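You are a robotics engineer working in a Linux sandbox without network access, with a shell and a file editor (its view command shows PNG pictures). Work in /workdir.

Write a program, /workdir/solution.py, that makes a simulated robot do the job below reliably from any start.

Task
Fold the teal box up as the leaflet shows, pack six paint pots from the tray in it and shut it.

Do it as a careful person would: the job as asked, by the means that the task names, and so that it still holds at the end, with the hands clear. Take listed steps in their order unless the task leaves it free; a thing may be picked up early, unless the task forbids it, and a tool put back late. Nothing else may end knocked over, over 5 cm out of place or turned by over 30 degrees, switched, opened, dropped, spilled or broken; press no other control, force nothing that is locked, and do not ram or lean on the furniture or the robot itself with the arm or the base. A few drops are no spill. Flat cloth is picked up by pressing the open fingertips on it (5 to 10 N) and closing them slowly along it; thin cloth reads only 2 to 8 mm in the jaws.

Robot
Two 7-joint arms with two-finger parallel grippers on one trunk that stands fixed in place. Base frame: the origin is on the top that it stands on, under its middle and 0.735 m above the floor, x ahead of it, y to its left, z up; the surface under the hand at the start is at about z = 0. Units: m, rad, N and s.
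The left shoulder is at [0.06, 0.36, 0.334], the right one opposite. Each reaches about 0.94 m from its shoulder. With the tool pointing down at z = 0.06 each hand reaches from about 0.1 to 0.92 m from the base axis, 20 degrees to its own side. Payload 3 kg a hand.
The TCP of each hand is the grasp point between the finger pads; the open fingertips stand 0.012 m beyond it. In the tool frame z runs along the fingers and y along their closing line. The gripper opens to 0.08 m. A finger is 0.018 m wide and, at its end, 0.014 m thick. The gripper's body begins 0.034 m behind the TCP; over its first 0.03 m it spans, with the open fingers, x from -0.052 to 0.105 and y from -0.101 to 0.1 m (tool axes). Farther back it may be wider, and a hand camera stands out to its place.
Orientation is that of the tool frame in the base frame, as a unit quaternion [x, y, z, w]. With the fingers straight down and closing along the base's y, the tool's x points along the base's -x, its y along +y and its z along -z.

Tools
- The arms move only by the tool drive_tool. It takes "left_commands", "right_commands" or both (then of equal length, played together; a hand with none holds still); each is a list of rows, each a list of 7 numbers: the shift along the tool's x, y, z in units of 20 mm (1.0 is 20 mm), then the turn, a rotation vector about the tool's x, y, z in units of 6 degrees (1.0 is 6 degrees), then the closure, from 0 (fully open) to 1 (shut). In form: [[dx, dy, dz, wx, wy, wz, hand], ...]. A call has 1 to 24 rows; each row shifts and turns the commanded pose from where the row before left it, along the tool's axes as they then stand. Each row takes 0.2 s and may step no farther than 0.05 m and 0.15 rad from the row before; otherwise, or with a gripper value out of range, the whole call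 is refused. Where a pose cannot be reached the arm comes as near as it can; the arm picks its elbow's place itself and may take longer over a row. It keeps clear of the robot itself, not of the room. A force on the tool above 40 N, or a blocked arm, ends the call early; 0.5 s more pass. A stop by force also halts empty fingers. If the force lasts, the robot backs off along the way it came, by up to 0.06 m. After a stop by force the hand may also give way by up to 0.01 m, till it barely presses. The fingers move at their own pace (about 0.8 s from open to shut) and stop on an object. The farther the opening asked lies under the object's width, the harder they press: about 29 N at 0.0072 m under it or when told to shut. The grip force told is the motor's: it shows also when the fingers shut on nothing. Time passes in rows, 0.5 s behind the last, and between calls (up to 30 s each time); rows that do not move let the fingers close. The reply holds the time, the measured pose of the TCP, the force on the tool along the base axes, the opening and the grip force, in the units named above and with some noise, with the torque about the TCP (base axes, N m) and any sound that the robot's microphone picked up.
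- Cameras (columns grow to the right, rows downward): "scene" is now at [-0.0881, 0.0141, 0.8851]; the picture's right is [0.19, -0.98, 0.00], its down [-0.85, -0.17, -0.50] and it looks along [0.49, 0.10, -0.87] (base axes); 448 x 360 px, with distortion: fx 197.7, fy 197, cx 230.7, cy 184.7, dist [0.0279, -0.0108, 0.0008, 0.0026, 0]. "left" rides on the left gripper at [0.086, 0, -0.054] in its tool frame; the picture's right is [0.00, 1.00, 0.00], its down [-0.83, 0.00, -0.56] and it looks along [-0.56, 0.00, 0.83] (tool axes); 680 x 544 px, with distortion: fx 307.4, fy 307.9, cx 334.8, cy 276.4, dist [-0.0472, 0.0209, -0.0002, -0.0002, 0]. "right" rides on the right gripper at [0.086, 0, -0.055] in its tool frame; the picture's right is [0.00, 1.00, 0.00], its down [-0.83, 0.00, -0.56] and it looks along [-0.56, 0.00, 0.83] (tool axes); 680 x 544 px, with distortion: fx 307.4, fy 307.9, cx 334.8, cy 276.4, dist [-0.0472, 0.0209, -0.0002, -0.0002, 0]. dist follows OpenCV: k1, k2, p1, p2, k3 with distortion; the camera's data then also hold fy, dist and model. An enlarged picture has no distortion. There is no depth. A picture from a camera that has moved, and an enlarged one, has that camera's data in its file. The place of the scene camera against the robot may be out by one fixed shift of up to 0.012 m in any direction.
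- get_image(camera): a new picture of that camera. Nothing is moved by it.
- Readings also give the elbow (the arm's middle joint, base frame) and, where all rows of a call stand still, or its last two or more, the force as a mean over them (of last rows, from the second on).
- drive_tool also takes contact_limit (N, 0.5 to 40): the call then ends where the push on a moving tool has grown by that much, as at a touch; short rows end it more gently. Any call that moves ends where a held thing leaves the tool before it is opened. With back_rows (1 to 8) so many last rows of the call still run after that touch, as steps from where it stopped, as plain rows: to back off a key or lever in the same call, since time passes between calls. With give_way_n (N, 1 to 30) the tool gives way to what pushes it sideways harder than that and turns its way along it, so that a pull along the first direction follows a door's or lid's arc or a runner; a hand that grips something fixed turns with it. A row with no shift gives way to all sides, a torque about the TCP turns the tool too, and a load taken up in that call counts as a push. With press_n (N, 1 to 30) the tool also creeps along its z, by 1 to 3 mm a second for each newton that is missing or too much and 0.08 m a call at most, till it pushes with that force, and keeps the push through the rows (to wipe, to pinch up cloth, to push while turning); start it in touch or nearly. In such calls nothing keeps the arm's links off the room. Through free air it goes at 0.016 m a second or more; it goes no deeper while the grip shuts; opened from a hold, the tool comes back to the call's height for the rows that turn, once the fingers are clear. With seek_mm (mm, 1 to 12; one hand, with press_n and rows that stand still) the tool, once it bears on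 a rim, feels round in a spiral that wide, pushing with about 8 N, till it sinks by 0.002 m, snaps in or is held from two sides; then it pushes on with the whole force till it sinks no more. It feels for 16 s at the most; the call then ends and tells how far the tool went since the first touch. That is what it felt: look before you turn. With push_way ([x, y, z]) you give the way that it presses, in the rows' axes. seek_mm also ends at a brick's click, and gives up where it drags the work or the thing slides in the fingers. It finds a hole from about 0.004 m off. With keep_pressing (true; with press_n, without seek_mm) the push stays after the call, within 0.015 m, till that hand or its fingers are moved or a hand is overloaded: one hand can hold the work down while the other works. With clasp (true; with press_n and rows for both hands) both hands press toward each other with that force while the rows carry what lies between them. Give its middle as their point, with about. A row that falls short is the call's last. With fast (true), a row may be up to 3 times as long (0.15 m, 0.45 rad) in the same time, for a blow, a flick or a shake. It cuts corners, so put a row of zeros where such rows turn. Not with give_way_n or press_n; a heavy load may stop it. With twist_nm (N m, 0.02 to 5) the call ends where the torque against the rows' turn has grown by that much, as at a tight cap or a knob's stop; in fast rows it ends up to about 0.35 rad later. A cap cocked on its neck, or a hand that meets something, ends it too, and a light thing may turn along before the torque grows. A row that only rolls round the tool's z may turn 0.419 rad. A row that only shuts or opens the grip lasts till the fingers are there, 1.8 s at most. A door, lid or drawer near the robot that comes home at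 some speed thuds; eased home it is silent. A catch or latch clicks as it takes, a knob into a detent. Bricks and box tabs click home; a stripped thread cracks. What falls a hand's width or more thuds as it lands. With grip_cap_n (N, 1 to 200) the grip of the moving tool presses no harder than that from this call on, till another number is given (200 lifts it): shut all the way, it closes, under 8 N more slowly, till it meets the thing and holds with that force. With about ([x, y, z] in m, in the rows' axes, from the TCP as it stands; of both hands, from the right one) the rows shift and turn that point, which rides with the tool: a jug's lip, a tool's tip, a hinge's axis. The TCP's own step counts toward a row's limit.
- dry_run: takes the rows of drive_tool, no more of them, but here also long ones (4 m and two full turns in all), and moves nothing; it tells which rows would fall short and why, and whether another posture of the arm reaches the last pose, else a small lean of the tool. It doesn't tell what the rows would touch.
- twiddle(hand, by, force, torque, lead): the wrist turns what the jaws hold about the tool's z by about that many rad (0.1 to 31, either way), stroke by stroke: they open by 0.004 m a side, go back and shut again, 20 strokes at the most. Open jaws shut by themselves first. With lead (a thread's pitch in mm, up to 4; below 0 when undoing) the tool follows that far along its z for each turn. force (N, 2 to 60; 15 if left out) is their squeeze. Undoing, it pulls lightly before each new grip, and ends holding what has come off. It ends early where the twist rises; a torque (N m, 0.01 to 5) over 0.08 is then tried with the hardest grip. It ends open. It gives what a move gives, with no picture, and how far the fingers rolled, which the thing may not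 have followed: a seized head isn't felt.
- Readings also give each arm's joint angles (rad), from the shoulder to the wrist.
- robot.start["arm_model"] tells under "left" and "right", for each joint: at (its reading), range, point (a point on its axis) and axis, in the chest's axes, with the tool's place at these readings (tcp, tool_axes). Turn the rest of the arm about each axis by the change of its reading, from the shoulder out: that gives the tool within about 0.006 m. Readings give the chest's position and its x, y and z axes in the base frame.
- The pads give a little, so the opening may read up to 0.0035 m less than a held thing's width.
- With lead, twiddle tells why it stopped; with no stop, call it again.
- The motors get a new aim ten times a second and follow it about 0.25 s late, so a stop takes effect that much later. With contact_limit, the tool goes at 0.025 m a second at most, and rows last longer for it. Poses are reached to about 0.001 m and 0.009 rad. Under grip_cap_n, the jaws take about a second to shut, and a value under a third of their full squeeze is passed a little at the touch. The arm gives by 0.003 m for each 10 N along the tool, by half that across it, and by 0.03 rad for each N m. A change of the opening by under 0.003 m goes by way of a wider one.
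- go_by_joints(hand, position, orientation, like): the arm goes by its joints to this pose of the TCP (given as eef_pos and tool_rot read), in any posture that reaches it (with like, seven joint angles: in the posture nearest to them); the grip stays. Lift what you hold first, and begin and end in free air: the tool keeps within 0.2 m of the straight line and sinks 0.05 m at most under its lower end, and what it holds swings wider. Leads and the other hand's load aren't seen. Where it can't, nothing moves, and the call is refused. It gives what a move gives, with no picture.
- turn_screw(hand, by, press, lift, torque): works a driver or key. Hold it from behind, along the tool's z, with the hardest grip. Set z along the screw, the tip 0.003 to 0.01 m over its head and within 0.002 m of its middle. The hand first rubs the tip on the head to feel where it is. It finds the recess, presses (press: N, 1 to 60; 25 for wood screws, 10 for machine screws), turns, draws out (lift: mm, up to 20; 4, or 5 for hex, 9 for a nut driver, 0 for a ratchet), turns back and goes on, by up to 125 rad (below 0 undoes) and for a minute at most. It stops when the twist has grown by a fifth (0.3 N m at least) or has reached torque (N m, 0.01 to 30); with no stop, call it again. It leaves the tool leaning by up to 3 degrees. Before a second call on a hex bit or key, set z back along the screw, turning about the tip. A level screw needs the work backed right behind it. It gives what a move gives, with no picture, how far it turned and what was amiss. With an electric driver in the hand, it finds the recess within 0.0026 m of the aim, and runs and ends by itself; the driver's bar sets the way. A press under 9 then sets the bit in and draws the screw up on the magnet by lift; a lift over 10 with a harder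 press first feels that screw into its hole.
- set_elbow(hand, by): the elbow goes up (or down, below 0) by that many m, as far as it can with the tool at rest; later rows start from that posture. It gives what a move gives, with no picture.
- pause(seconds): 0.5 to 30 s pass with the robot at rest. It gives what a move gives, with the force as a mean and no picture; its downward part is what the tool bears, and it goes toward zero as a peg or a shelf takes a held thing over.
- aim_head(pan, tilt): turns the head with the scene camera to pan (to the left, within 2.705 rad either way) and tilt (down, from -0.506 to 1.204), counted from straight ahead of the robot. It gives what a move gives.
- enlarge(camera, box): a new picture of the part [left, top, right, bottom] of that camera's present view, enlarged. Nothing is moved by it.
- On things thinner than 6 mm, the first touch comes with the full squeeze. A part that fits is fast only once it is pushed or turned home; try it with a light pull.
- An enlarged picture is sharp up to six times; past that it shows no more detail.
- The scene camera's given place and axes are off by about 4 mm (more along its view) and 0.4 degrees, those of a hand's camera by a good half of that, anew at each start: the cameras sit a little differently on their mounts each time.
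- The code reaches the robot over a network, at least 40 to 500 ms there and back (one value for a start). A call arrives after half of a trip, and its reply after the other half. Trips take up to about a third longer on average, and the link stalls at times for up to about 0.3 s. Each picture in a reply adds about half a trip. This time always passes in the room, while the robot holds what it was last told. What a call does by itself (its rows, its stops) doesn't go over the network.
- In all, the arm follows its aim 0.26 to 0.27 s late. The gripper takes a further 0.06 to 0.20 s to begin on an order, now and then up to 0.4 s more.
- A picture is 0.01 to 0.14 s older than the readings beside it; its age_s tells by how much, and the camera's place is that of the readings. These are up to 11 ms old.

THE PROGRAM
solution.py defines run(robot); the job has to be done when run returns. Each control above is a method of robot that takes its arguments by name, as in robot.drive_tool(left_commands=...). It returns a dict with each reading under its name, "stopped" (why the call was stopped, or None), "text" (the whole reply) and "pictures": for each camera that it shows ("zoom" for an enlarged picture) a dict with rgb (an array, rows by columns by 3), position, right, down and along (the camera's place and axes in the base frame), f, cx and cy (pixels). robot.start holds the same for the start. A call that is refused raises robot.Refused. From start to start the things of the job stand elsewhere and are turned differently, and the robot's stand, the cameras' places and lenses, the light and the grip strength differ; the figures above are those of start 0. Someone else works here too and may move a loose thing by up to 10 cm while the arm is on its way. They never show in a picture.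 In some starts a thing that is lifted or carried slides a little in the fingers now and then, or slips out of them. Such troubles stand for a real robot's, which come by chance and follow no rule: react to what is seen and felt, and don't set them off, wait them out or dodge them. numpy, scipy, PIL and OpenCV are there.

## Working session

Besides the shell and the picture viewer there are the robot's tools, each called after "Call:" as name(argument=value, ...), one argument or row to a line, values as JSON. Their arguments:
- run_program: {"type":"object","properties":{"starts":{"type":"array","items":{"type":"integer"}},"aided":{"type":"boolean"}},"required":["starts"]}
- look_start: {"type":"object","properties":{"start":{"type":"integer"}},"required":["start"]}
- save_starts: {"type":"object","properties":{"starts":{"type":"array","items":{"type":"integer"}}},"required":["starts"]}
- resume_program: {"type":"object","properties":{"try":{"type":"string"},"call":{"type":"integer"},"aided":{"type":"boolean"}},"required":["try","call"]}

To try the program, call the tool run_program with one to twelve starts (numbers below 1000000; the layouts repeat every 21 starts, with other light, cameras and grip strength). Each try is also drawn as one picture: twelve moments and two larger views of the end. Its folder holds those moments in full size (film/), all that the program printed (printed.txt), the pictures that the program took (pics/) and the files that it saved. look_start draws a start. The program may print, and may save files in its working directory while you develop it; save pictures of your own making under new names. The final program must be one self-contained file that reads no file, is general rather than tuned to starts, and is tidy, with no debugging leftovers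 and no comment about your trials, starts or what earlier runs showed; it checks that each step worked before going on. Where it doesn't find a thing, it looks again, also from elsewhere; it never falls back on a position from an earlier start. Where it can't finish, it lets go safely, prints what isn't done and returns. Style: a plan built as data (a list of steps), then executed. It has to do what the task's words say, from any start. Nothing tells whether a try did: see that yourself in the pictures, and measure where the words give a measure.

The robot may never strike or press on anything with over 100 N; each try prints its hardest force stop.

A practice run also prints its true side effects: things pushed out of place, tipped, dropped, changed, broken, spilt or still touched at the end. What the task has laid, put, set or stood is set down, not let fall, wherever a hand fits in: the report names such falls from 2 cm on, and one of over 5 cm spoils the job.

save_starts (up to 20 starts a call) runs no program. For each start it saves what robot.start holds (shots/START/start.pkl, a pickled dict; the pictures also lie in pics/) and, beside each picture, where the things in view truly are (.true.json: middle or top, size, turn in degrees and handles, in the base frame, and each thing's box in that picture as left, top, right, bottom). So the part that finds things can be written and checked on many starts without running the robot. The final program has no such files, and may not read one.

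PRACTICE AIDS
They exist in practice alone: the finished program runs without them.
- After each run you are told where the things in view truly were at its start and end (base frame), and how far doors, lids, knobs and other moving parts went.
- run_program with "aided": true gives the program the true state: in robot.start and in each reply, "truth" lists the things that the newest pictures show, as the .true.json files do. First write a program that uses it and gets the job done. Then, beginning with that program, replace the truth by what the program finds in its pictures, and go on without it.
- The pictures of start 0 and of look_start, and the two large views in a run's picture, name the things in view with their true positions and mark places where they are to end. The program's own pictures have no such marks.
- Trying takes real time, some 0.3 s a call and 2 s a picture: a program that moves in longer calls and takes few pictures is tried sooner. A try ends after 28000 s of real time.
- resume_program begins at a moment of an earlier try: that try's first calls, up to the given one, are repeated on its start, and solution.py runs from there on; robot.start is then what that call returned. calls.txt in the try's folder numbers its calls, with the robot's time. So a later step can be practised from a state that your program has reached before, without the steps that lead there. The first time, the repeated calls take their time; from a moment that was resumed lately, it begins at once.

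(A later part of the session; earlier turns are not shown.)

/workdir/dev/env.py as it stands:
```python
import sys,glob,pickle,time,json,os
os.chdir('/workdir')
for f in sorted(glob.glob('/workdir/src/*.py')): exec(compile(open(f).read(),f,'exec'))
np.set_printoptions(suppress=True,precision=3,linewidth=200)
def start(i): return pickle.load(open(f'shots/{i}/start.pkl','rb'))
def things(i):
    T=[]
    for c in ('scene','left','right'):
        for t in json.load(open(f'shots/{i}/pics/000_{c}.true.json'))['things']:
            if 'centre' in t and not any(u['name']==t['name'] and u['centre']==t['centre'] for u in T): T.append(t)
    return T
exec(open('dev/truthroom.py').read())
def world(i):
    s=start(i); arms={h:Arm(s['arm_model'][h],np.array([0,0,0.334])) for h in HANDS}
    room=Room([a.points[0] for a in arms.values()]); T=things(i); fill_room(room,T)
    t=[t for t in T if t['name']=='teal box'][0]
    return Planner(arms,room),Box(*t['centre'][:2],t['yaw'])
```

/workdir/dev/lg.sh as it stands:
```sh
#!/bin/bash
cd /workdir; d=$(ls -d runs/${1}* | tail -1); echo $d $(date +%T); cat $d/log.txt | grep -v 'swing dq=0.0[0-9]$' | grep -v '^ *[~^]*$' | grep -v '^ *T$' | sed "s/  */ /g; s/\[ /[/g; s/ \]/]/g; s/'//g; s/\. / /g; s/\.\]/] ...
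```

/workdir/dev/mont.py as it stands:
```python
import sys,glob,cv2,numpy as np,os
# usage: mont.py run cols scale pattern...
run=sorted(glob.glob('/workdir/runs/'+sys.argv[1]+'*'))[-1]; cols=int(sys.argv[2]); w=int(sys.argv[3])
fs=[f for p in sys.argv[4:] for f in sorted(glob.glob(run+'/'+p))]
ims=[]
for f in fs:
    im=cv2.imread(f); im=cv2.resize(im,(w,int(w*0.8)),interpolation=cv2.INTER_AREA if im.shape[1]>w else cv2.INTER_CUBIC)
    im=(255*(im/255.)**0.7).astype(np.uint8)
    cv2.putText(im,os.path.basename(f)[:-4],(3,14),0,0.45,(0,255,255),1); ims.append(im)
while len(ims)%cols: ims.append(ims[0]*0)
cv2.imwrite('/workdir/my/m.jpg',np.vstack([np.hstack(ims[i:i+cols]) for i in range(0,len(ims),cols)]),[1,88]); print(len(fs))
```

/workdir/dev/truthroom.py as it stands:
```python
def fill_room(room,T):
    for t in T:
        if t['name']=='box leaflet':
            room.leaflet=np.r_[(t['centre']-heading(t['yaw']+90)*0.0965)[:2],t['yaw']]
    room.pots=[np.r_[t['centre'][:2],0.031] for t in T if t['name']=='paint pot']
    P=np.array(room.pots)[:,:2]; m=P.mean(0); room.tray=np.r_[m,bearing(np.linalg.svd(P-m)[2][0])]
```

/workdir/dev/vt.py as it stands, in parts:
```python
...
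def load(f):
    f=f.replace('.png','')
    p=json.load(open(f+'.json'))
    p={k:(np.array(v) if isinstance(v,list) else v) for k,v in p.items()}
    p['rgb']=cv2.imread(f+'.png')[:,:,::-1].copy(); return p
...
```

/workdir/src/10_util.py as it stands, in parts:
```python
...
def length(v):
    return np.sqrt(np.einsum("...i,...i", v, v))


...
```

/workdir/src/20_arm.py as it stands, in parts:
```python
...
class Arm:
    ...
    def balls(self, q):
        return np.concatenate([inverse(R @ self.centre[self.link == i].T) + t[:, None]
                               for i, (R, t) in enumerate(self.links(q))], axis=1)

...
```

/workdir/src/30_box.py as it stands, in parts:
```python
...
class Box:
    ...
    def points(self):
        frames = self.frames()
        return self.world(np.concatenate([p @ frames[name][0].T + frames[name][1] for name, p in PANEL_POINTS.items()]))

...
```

```bash
cd /workdir; dev/lg.sh | tail -16 | cut -c1-150; cd runs/062*/pics; ls | tail -12 | tr '\n' ' '; cd /workdir; python3 dev/mont.py 062 3 560 'pics/56[3-7]*.png' 'film/12*' 'film/*end*'; ls runs/062*/film; python3 - <<'E'
exec(open('/workdir/dev/env.py').read())
fh=open(glob.glob('runs/062*')[0]+'/rec.pkl','rb'); R={}
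while 1:
    try: n,name,kw,r=pickle.load(fh); R[n]=(name,kw,r)
    except EOFError: break
pl,b=world(11)
for n in range(416,440):
    name,kw,r=R[n]
    if name=='go_by_joints':
        q=np.array(kw['like']); h=kw['hand']; B=pl.arms[h].balls(q[None])[0]
        print(n,h,'REF' if isinstance(r,str) else 'ok',q,'wrist r %.3f z %.3f'%(length((B[pl.wrist]-pl.arms[h].points[0])[:2]),B[pl.wrist,2]),np.array(kw['position']))
print(pl.arms['right'].low,pl.arms['right'].high)
E
```

```text
== 25 pack pot 6 call 551 real 496 cpu 20
 opt r c0.42 p[-58 -84] cam-132 lean[-29 -20] gap0
 opt l c0.71 p[34 235] cam-2 lean[10 27] gap70
556 t935 l [33.7 250.7 172.1] F [-0.1 0.2 -0.2] M o70.5 h-0
560 t938 r [-57.4 -82.9 73.1] F [0.2 -0.2 0.5] M o0.0 h0
561 t939 r [-57.4 -82.7 68.6] F [0.4 -0.8 6.7] M o0.0 h-0
562 t944 l [34.9 185.6 155.9] F [1.4 10.6 7.9] M o72.0 h12
 T @[0.372 0.12 -3] FLAP=47 LID=12
565 t948 l [33.3 42.9 184.1] F [-0.3 1.4 0.1] M o70.5 h12
 T @[0.372 0.12 -3] FLAP=57 LID=16
568 t951 l [33.6 -36.5 142.1] F [-1.2 4.7 13.7] M o61.1 h6 stopped in row 10 (left hand): the force on the tool passed its limit at 47 N (the readings
ol(**{hand + "_commands": rows[i:i + 24]}, **options),
 may_stop="contact_limit" in options)
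 File "solution.py", line 427, in take
 raise Failed(reply["stopped"])
<run_path>.Failed: stopped in row 10 (left hand): the force on the tool passed its limit at 47 N (the readings are from after the stop); the commanded
625_right.json 625_right.png 626_zoom.json 626_zoom.png 630_right.json 630_right.png 631_zoom.json 631_zoom.png 633_right.json 633_right.png 634_zoom.json 634_zoom.png 4
00_605s.png
01_605s.png
02_639s.png
03_678s.png
04_715s.png
05_753s.png
06_753s.png
07_795s.png
08_837s.png
09_881s.png
10_929s.png
11_951s.png
416 left ok [-1.092  0.185  1.423  2.4   -0.228  0.712 -1.104] wrist r 0.405 z 0.410 [0.525 0.193 0.205]
417 left ok [-0.427 -0.672 -0.009  2.753 -0.007  1.06  -0.431] wrist r 0.243 z 0.517 [0.36 0.5  0.31]
418 right ok [-0.382  0.298  1.021  2.269 -0.566  0.432 -1.326] wrist r 0.445 z 0.395 [0.525 0.001 0.225]
419 right REF [-0.848  0.879  1.504  2.848 -1.397  0.895 -2.414] wrist r 0.272 z 0.302 [ 0.228 -0.09   0.095]
420 right ok [-0.689  0.687  1.312  2.397 -0.939  0.542 -2.083] wrist r 0.413 z 0.338 [ 0.443 -0.007  0.164]
421 right REF [-0.848  0.879  1.504  2.848 -1.397  0.895 -2.414] wrist r 0.272 z 0.302 [ 0.228 -0.09   0.095]
422 right ok [-0.816  0.646  1.491  2.444 -0.849  0.588 -2.102] wrist r 0.397 z 0.375 [ 0.424 -0.004  0.201]
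423 right REF [-0.848  0.879  1.504  2.848 -1.397  0.895 -2.414] wrist r 0.272 z 0.302 [ 0.228 -0.09   0.095]
424 right REF [-0.876  1.223  1.482  2.84  -1.547  1.213 -0.29 ] wrist r 0.275 z 0.302 [ 0.228 -0.09   0.095]
425 right ok [-1.032  0.842  1.441  2.509 -0.987  0.671 -1.604] wrist r 0.380 z 0.334 [ 0.446 -0.095  0.158]
426 right REF [-0.876  1.223  1.482  2.84  -1.547  1.213 -0.29 ] wrist r 0.275 z 0.302 [ 0.228 -0.09   0.095]
427 right ok [-0.913  1.225  1.478  2.787 -1.532  1.215 -0.384] wrist r 0.292 z 0.303 [ 0.264 -0.093  0.096]
428 right REF [-0.876  1.223  1.482  2.84  -1.547  1.213 -0.29 ] wrist r 0.275 z 0.302 [ 0.228 -0.09   0.095]
429 right REF [-0.86   1.035  1.494  2.843 -1.469  1.039 -0.998] wrist r 0.274 z 0.302 [ 0.228 -0.09   0.095]
430 right ok [-0.948  1.189  1.468  2.601 -1.452  1.193 -0.622] wrist r 0.351 z 0.312 [ 0.363 -0.101  0.105]
431 right REF [-0.86   1.035  1.494  2.843 -1.469  1.039 -0.998] wrist r 0.274 z 0.302 [ 0.228 -0.09   0.095]
432 right ok [-0.776  1.045  1.566  2.786 -1.376  1.079 -0.972] wrist r 0.294 z 0.325 [ 0.223 -0.06   0.118]
433 right REF [-0.86   1.035  1.494  2.843 -1.469  1.039 -0.998] wrist r 0.274 z 0.302 [ 0.228 -0.09   0.095]
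434 right REF [-0.84   0.759  1.512  2.854 -1.332  0.786  0.702] wrist r 0.270 z 0.302 [ 0.228 -0.09   0.095]
435 right REF [-1.18   0.8    1.537  2.836 -1.315  0.834  0.356] wrist r 0.277 z 0.310 [ 0.314 -0.156  0.103]
436 right ok [-0.804  1.019  1.662  2.814 -1.3    1.081 -0.97 ] wrist r 0.285 z 0.345 [ 0.209 -0.059  0.138]
437 right REF [-0.84   0.759  1.512  2.854 -1.332  0.786  0.702] wrist r 0.270 z 0.302 [ 0.228 -0.09   0.095]
438 right ok [-0.684  0.24   1.422  2.644 -0.874  1.063 -0.907] wrist r 0.339 z 0.340 [ 0.35  -0.176  0.122]
439 right ok [-0.23  -0.71  -0.145  2.772 -0.107  1.077 -0.29 ] wrist r 0.236 z 0.517 [ 0.36 -0.48  0.31]
[-2.862 -1.728 -2.862  0.105 -2.862 -0.576 -3.648] [2.862 1.728 2.862 3.037 2.862 3.124 2.077]
```

View /workdir/my/m.jpg

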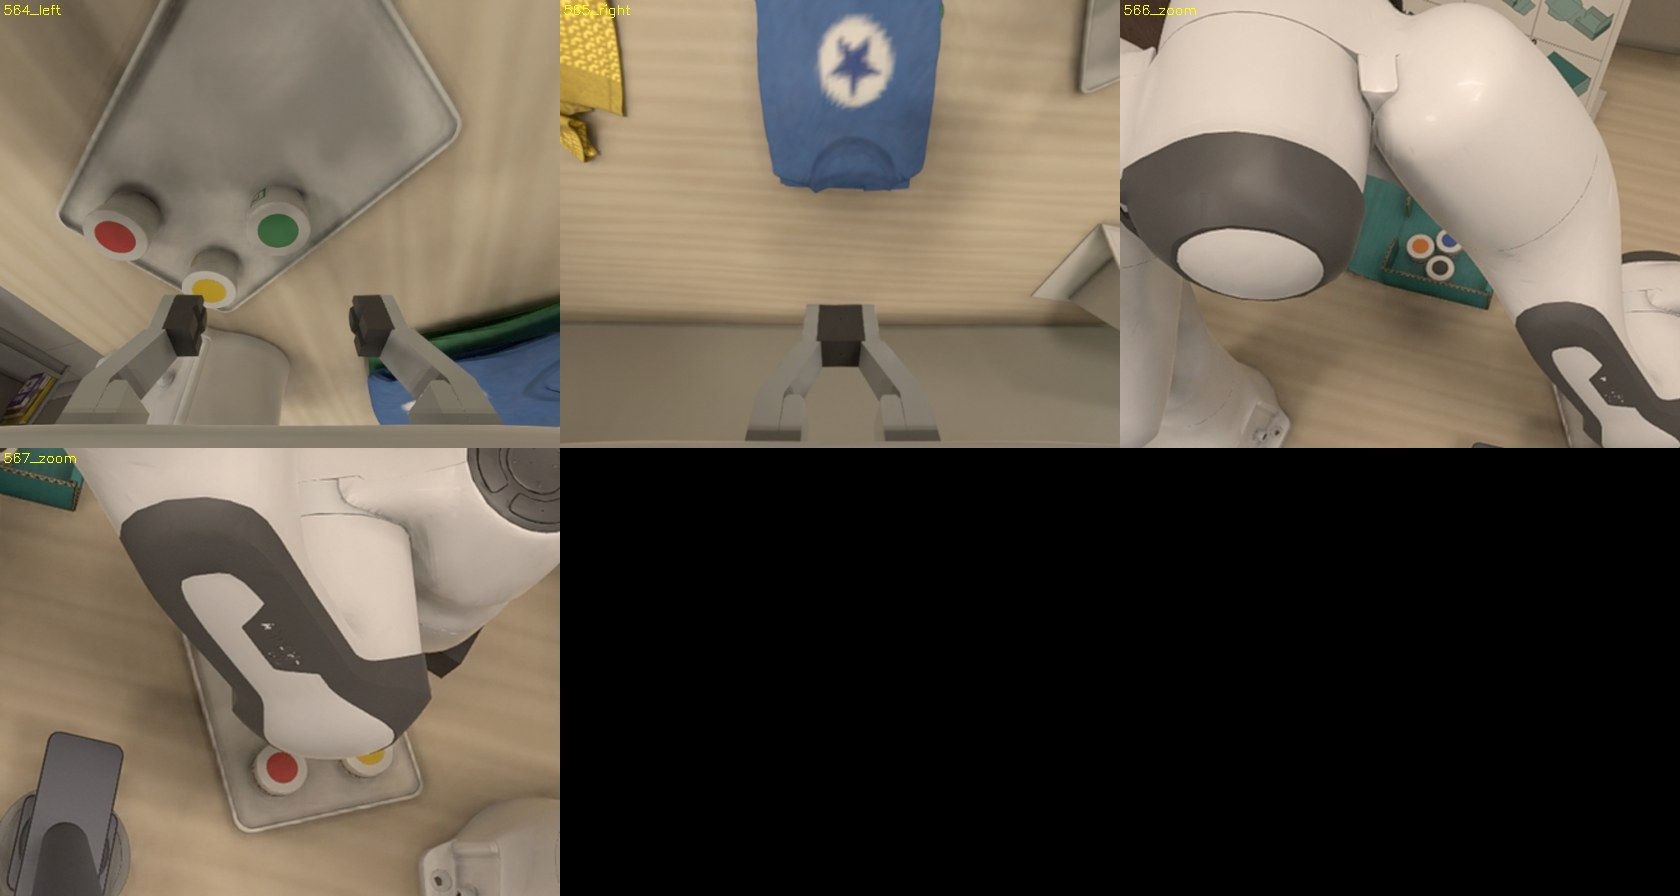

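```bash
cd /workdir; python3 dev/mont.py 062 3 560 'pics/63*.png' 'film/11*'; cat >> dev/env.py <<'E'
def recs(run):
    fh=open(glob.glob('runs/'+run+'*')[0]+'/rec.pkl','rb'); R={}
    while 1:
        try: n,name,kw,r=pickle.load(fh); R[n]=(name,kw,r)
        except EOFError: return R
E
python3 - <<'E'
exec(open('/workdir/dev/env.py').read())
pl,b=world(11); ok=[]
for d in sorted(glob.glob('runs/*/rec.pkl')):
    try: R=recs(d[5:8])
    except Exception: continue
    for n,(name,kw,r) in R.items():
        if name=='go_by_joints' and 'like' in kw:
            q=np.array(kw['like']); h=kw['hand']; B=pl.arms[h].balls(q[None])[0]; w=length((B[pl.wrist]-pl.arms[h].points[0])[:2])
            if isinstance(r,str):
                if d[5:8]!='062': print(d[5:8],n,h,q,'r %.3f z %.3f'%(w,B[pl.wrist,2]))
            else: ok.append(np.r_[r[h+'_joint angles'],w,B[pl.wrist,2]])
ok=np.array(ok); print(ok.min(0),ok.max(0)); print(ok[np.argsort(-ok[:,3])[:8]])
E
```

```text
5
025 57 right [ 1.125  0.151  0.094  2.505 -0.03   0.486  1.694] r 0.381 z 0.333
026 52 right [ 1.037  0.358  0.116  2.306 -0.063  0.384 -0.006] r 0.438 z 0.299
026 56 right [ 1.037  0.358  0.116  2.306 -0.063  0.384 -0.006] r 0.438 z 0.299
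026 59 left [-0.88   0.197  1.172  2.723 -0.434  0.439 -1.14 ] r 0.313 z 0.309
026 61 left [-0.88   0.197  1.172  2.723 -0.434  0.439 -1.14 ] r 0.313 z 0.309
026 63 left [-0.88   0.197  1.172  2.723 -0.434  0.439 -1.14 ] r 0.313 z 0.309
026 65 left [-0.88   0.197  1.172  2.723 -0.434  0.439 -1.14 ] r 0.313 z 0.309
026 68 left [-0.88   0.197  1.172  2.723 -0.434  0.439 -1.14 ] r 0.313 z 0.309
026 74 left [-0.88   0.197  1.172  2.723 -0.434  0.439 -1.14 ] r 0.313 z 0.309
026 77 right [ 1.037  0.358  0.116  2.306 -0.063  0.384 -0.006] r 0.438 z 0.299
026 81 right [ 1.037  0.358  0.116  2.306 -0.063  0.384 -0.006] r 0.438 z 0.299
026 82 right [ 1.037  0.358  0.116  2.306 -0.063  0.384 -0.006] r 0.438 z 0.299
026 84 right [ 1.037  0.358  0.116  2.306 -0.063  0.384 -0.006] r 0.438 z 0.299
026 86 right [ 1.037  0.358  0.116  2.306 -0.063  0.384 -0.006] r 0.438 z 0.299
026 89 right [ 1.05   0.293  0.128  2.338 -0.055  0.417  0.013] r 0.430 z 0.319
026 92 left [-0.63   0.118  0.963  2.735 -0.234  0.41  -1.281] r 0.309 z 0.309
026 96 left [-0.63   0.118  0.963  2.735 -0.234  0.41  -1.281] r 0.309 z 0.309
026 98 left [-0.63   0.118  0.963  2.735 -0.234  0.41  -1.281] r 0.309 z 0.309
026 100 left [-0.63   0.118  0.963  2.735 -0.234  0.41  -1.281] r 0.309 z 0.309
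026 103 left [-0.63   0.118  0.963  2.735 -0.234  0.41  -1.281] r 0.309 z 0.309
026 108 left [-0.362  0.06   0.672  2.724 -0.337  0.76  -0.994] r 0.313 z 0.318
026 111 right [ 1.037  0.358  0.116  2.306 -0.063  0.384 -0.006] r 0.438 z 0.299
026 114 right [ 0.909  0.165  0.132  2.338  0.011  0.547 -0.179] r 0.428 z 0.374
026 115 right [ 1.037  0.358  0.116  2.306 -0.063  0.384 -0.006] r 0.438 z 0.299
026 117 right [ 1.037  0.358  0.116  2.306 -0.063  0.384 -0.006] r 0.438 z 0.299
026 119 right [ 1.037  0.358  0.116  2.306 -0.063  0.384 -0.006] r 0.438 z 0.299
026 121 right [ 1.037  0.358  0.116  2.306 -0.063  0.384 -0.006] r 0.438 z 0.299
026 124 left [ 0.064  0.067  0.313  2.74  -0.035  0.399 -1.423] r 0.308 z 0.309
026 125 left [ 0.078  0.052  0.33   2.719 -0.019  0.435 -1.408] r 0.315 z 0.318
026 126 left [ 0.064  0.067  0.313  2.74  -0.035  0.399 -1.423] r 0.308 z 0.309
026 127 left [ 0.087  0.043  0.343  2.629 -0.008  0.533 -1.395] r 0.343 z 0.342
026 130 left [ 0.064  0.067  0.313  2.74  -0.035  0.399 -1.423] r 0.308 z 0.309
026 135 left [ 0.048  0.011  0.314  2.755  0.006  0.437 -1.476] r 0.304 z 0.322
026 138 right [ 1.037  0.358  0.116  2.306 -0.063  0.384 -0.006] r 0.438 z 0.299
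026 142 right [ 1.037  0.358  0.116  2.306 -0.063  0.384 -0.006] r 0.438 z 0.299
035 218 left [-1.834  0.94   1.35   2.909 -1.25   0.617 -0.856] r 0.245 z 0.267
035 222 left [-1.834  0.94   1.35   2.909 -1.25   0.617 -0.856] r 0.245 z 0.267
035 223 left [-1.774  0.944  1.465  2.924 -1.201  0.623 -0.736] r 0.245 z 0.289
035 224 left [-1.891  1.055  1.274  2.901 -1.202  0.631 -0.998] r 0.243 z 0.251
035 228 left [-1.891  1.055  1.274  2.901 -1.202  0.631 -0.998] r 0.243 z 0.251
035 229 left [-1.691  1.044  1.405  2.899 -1.193  0.576 -0.723] r 0.252 z 0.279
[-2.112 -0.712 -1.513  1.021 -2.693 -0.492 -3.245  0.236  0.222] [1.67  1.34  1.833 2.901 2.585 1.388 1.705 0.691 0.566]
[[ 0.494 -0.164  0.227  2.901 -0.201  1.026  0.12   0.257  0.338]
 [-0.194 -0.288  0.421  2.838 -0.14   0.721 -0.789  0.273  0.381]
 [-1.822  0.222  0.977  2.833 -2.368 -0.248  1.023  0.28   0.279]
 [-1.466  1.056  1.463  2.827 -1.065  1.007 -1.857  0.279  0.296]
 [-1.801  1.044  1.665  2.827 -1.094  1.229  0.367  0.282  0.345]
 [-0.806  0.995  1.667  2.815 -1.29   1.061 -0.974  0.285  0.345]
 [ 1.189  0.213 -1.403  2.812 -2.505 -0.361  0.007  0.284  0.304]
 [-1.799  1.304  1.503  2.81  -1.011  1.325  1.025  0.283  0.311]]
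```

View /workdir/my/m.jpg

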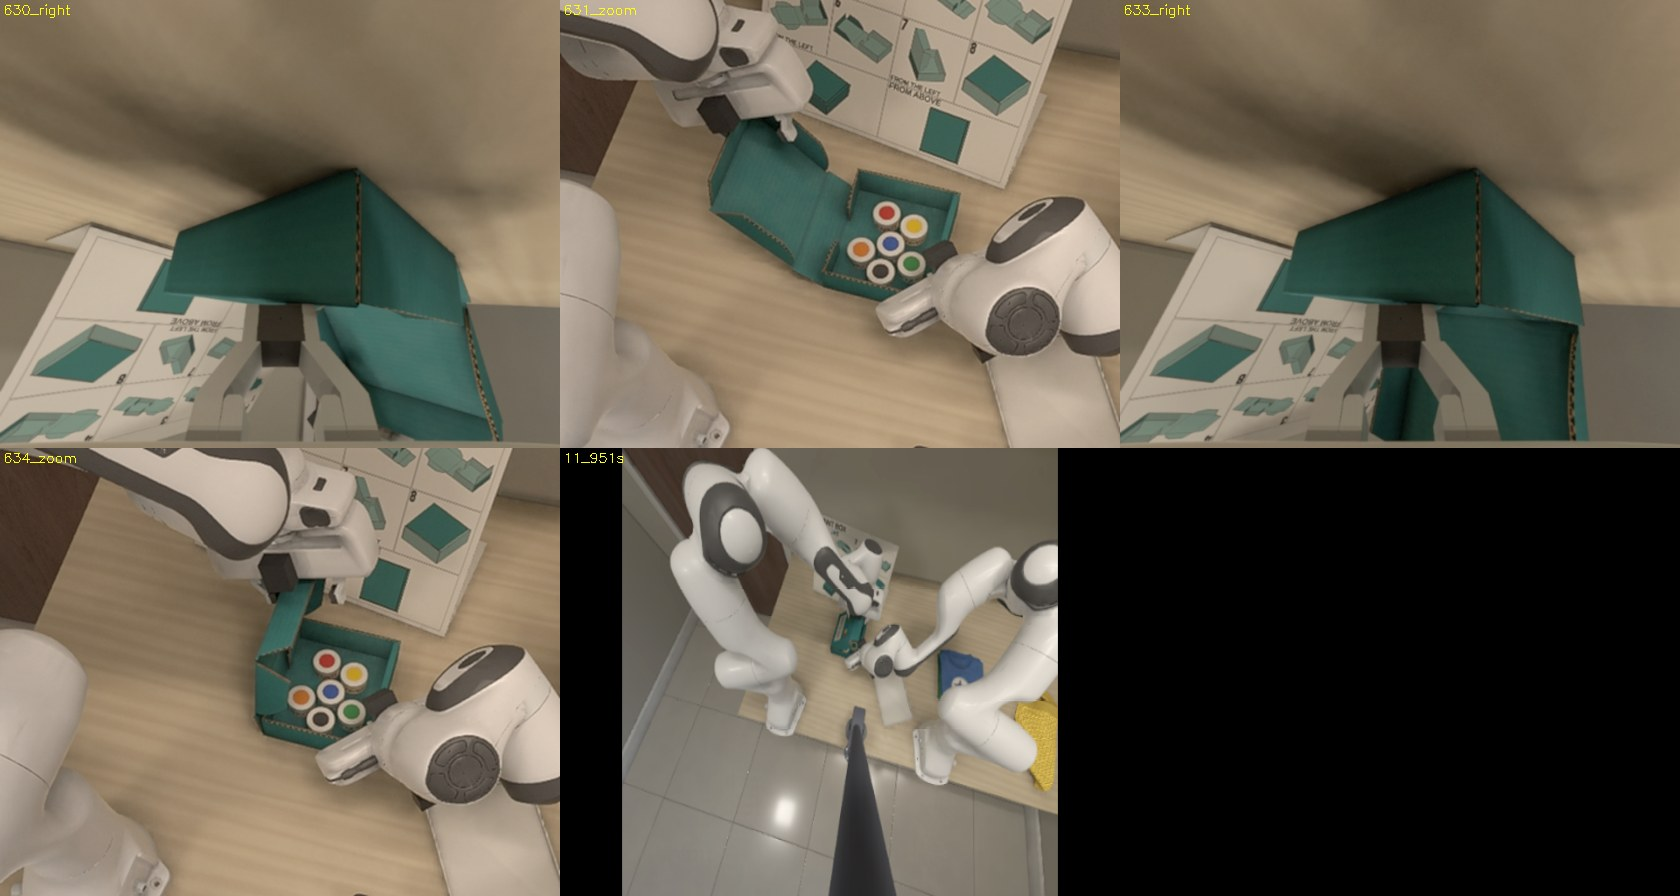

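```bash
cd /workdir; python3 - <<'E'
exec(open('/workdir/dev/env.py').read())
R=recs('062'); print(R[568][2]['text']); print(np.array(R[568][1]['left_commands']))
E
dev/lg.sh 054 | head -12;  dev/lg.sh 053 | head -30
```

```text
time: 951.1
left_eef_pos: [0.4033, 0.0833, 0.1421]
left_tool_rot: [0.995, -0.009, -0.08, -0.054]
left_force: [-1.0, 4.7, 13.7]
left_moment: [1.35, -0.23, -0.08]
left_opening: 0.0611
left_grip_force: 40.5
left_joint angles: [-0.429, 0.237, 1.082, 2.45, -0.279, 0.794, -2.279]
left_elbow: [0.1913, 0.3408, 0.633]
right_eef_pos: [0.3109, 0.0388, 0.0686]
right_tool_rot: [-0.348, 0.878, 0.065, 0.322]
right_force: [0.2, -3.9, 5.6]
right_moment: [-0.01, -0.08, 0.08]
right_opening: 0.0
right_grip_force: 33.5
right_joint angles: [-0.363, 0.956, 1.22, 2.581, -2.302, 1.007, 1.822]
right_elbow: [0.3431, -0.386, 0.4923]
left joints allow a turn about the tool's z of: [1.92, -4.538]
chest position: [-0.0001, -0.0001, 0.334]
chest axes: [[1.0, -0.0001, 0.0003], [0.0001, 1.0, 0.0001], [-0.0003, -0.0001, 1.0]]
head pan, tilt: [0.229, 1.227]
stops so far: 2, the hardest at 47 N
stopped in row 10 (left hand): the force on the tool passed its limit at 47 N (the readings are from after the stop); the commanded pose is now the measured one
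[[ 0.033  0.496  0.279  0.128  0.001 -0.011  0.125]
 [ 0.033  0.5    0.273  0.128  0.001 -0.011  0.125]
 [ 0.041  0.466  0.31   0.128  0.001 -0.011  0.125]
 [ 0.04   0.47   0.304  0.128  0.001 -0.011  0.125]
 [ 0.05   0.343  0.341  0.128  0.001 -0.011  0.125]
 [ 0.05   0.348  0.336  0.128  0.001 -0.011  0.125]
 [ 0.064  0.31   0.437  0.412  0.002 -0.036  0.125]
 [ 0.063  0.329  0.423  0.412  0.002 -0.036  0.125]
 [ 0.099  0.128  0.648  0.912  0.001 -0.08   0.375]
 [ 0.097  0.19   0.633  0.912  0.001 -0.08   0.375]]
runs/054_start11 21:39:17
 opt r c0.53 p[-46 -83] cam-125 lean[-35 -21] gap0
 opt l c0.91 p[34 233] cam-2 lean[10 27] gap70
401 t780 l [33.8 249 174.7] F [0.1 0.1 0.1] M o69.6 h0
402 t782 r [-46.1 -82.6 74.1] F [0.2 -0.2 -1] M o0.0 h-0
403 t784 r [-46.2 -82.4 69.4] F [0 -0.4 6.3] M o0.0 h-0
404 t789 l [32.3 125.4 174.1] F [0.2 0.1 -0.8] M o69.6 h12
405 t794 l [31.5 -41.7 123.3] F [0.7 0.6 -0.1] M o49.7 h12
 T @[0.371 0.12 -2] FLAP=90 LFE=90 WT=86 FW=90 IW=93 LID=58 RLW=90 LLW=87
 T @[0.371 0.12 -2] LS=89
 T @[0.371 0.12 -2] RFE=90
409 t795 r [-45.9 -85.1 76.3] F [0.2 1.1 -1.3] M o0.0 h2
runs/053_start11 21:39:17
 opt r c0.09 p[-105 -56] cam-105 lean[4 -8] gap80
 opt l c0.56 p[20 233] cam-0 lean[-0 27] gap70
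400 t777 r [-104.8 -56.2 157.8] F [-0 -0.1 0.1] M o80.0 h0
401 t778 l [19.7 248.6 175.1] F [0 0.1 -0] M o69.8 h-0
402 t781 r [-105.1 -56.1 76.6] F [-0.2 -1 -0.1] M o80.0 h-1
403 t782 r [-105 -54.9 70.7] F [-3.6 -0.8 11.4] M o79.5 h-0
404 t786 l [19 170.9 154.9] F [-0.8 0.2 0.1] M o69.8 h15
 T @[0.371 0.12 -2] FLAP=90 LID=5 LFE=90 LS=89 RLW=90 WT=86 LLW=86 IW=93
 T @[0.371 0.12 -2]
 T @[0.371 0.12 -2] FW=90
408 t789 l [19.5 80.7 180.1] F [0.8 0.1 -0.1] M o69.8 h15
 T @[0.371 0.12 -2] LID=9 LBE=95
 T @[0.371 0.12 -2]
 T @[0.371 0.12 -2]
412 t792 l [19.6 1.8 168.5] F [-0.5 0.9 0.6] M o69.6 h16
 T @[0.371 0.12 -2] LID=25
 T @[0.371 0.12 -2]
 T @[0.371 0.12 -2]
416 t794 r [-104.6 -55.7 105.2] F [0.4 -0.4 -0.9] M o80.1 h1
417 t796 r [-105.2 -155.5 155.4] F [0.2 0 -0.4] M o80.1 h0
== half call 417 real 40 cpu 3
418 t797 l [19.4 -19.5 155.2] F [-0.9 0.7 3.5] M o65.8 h0
 T @[0.358 -0.007 -10] FLAP=96 LID=16 BW=56 RBE=94
 T @[0.358 -0.007 -10]
 T @[0.358 -0.007 -10]
422 t800 l [21 31.9 137.9] F [0 -0.1 0] M o55.6 h-2 stopped in row 8 (right hand): the force on the tool passed its limit at 47 N (the readings are from after the stop) (hand on the other arm); the commanded pose is now the measured one
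: rows[i:i + 24]}, **options),
 may_stop="contact_limit" in options)
 File "solution.py", line 413, in take
```

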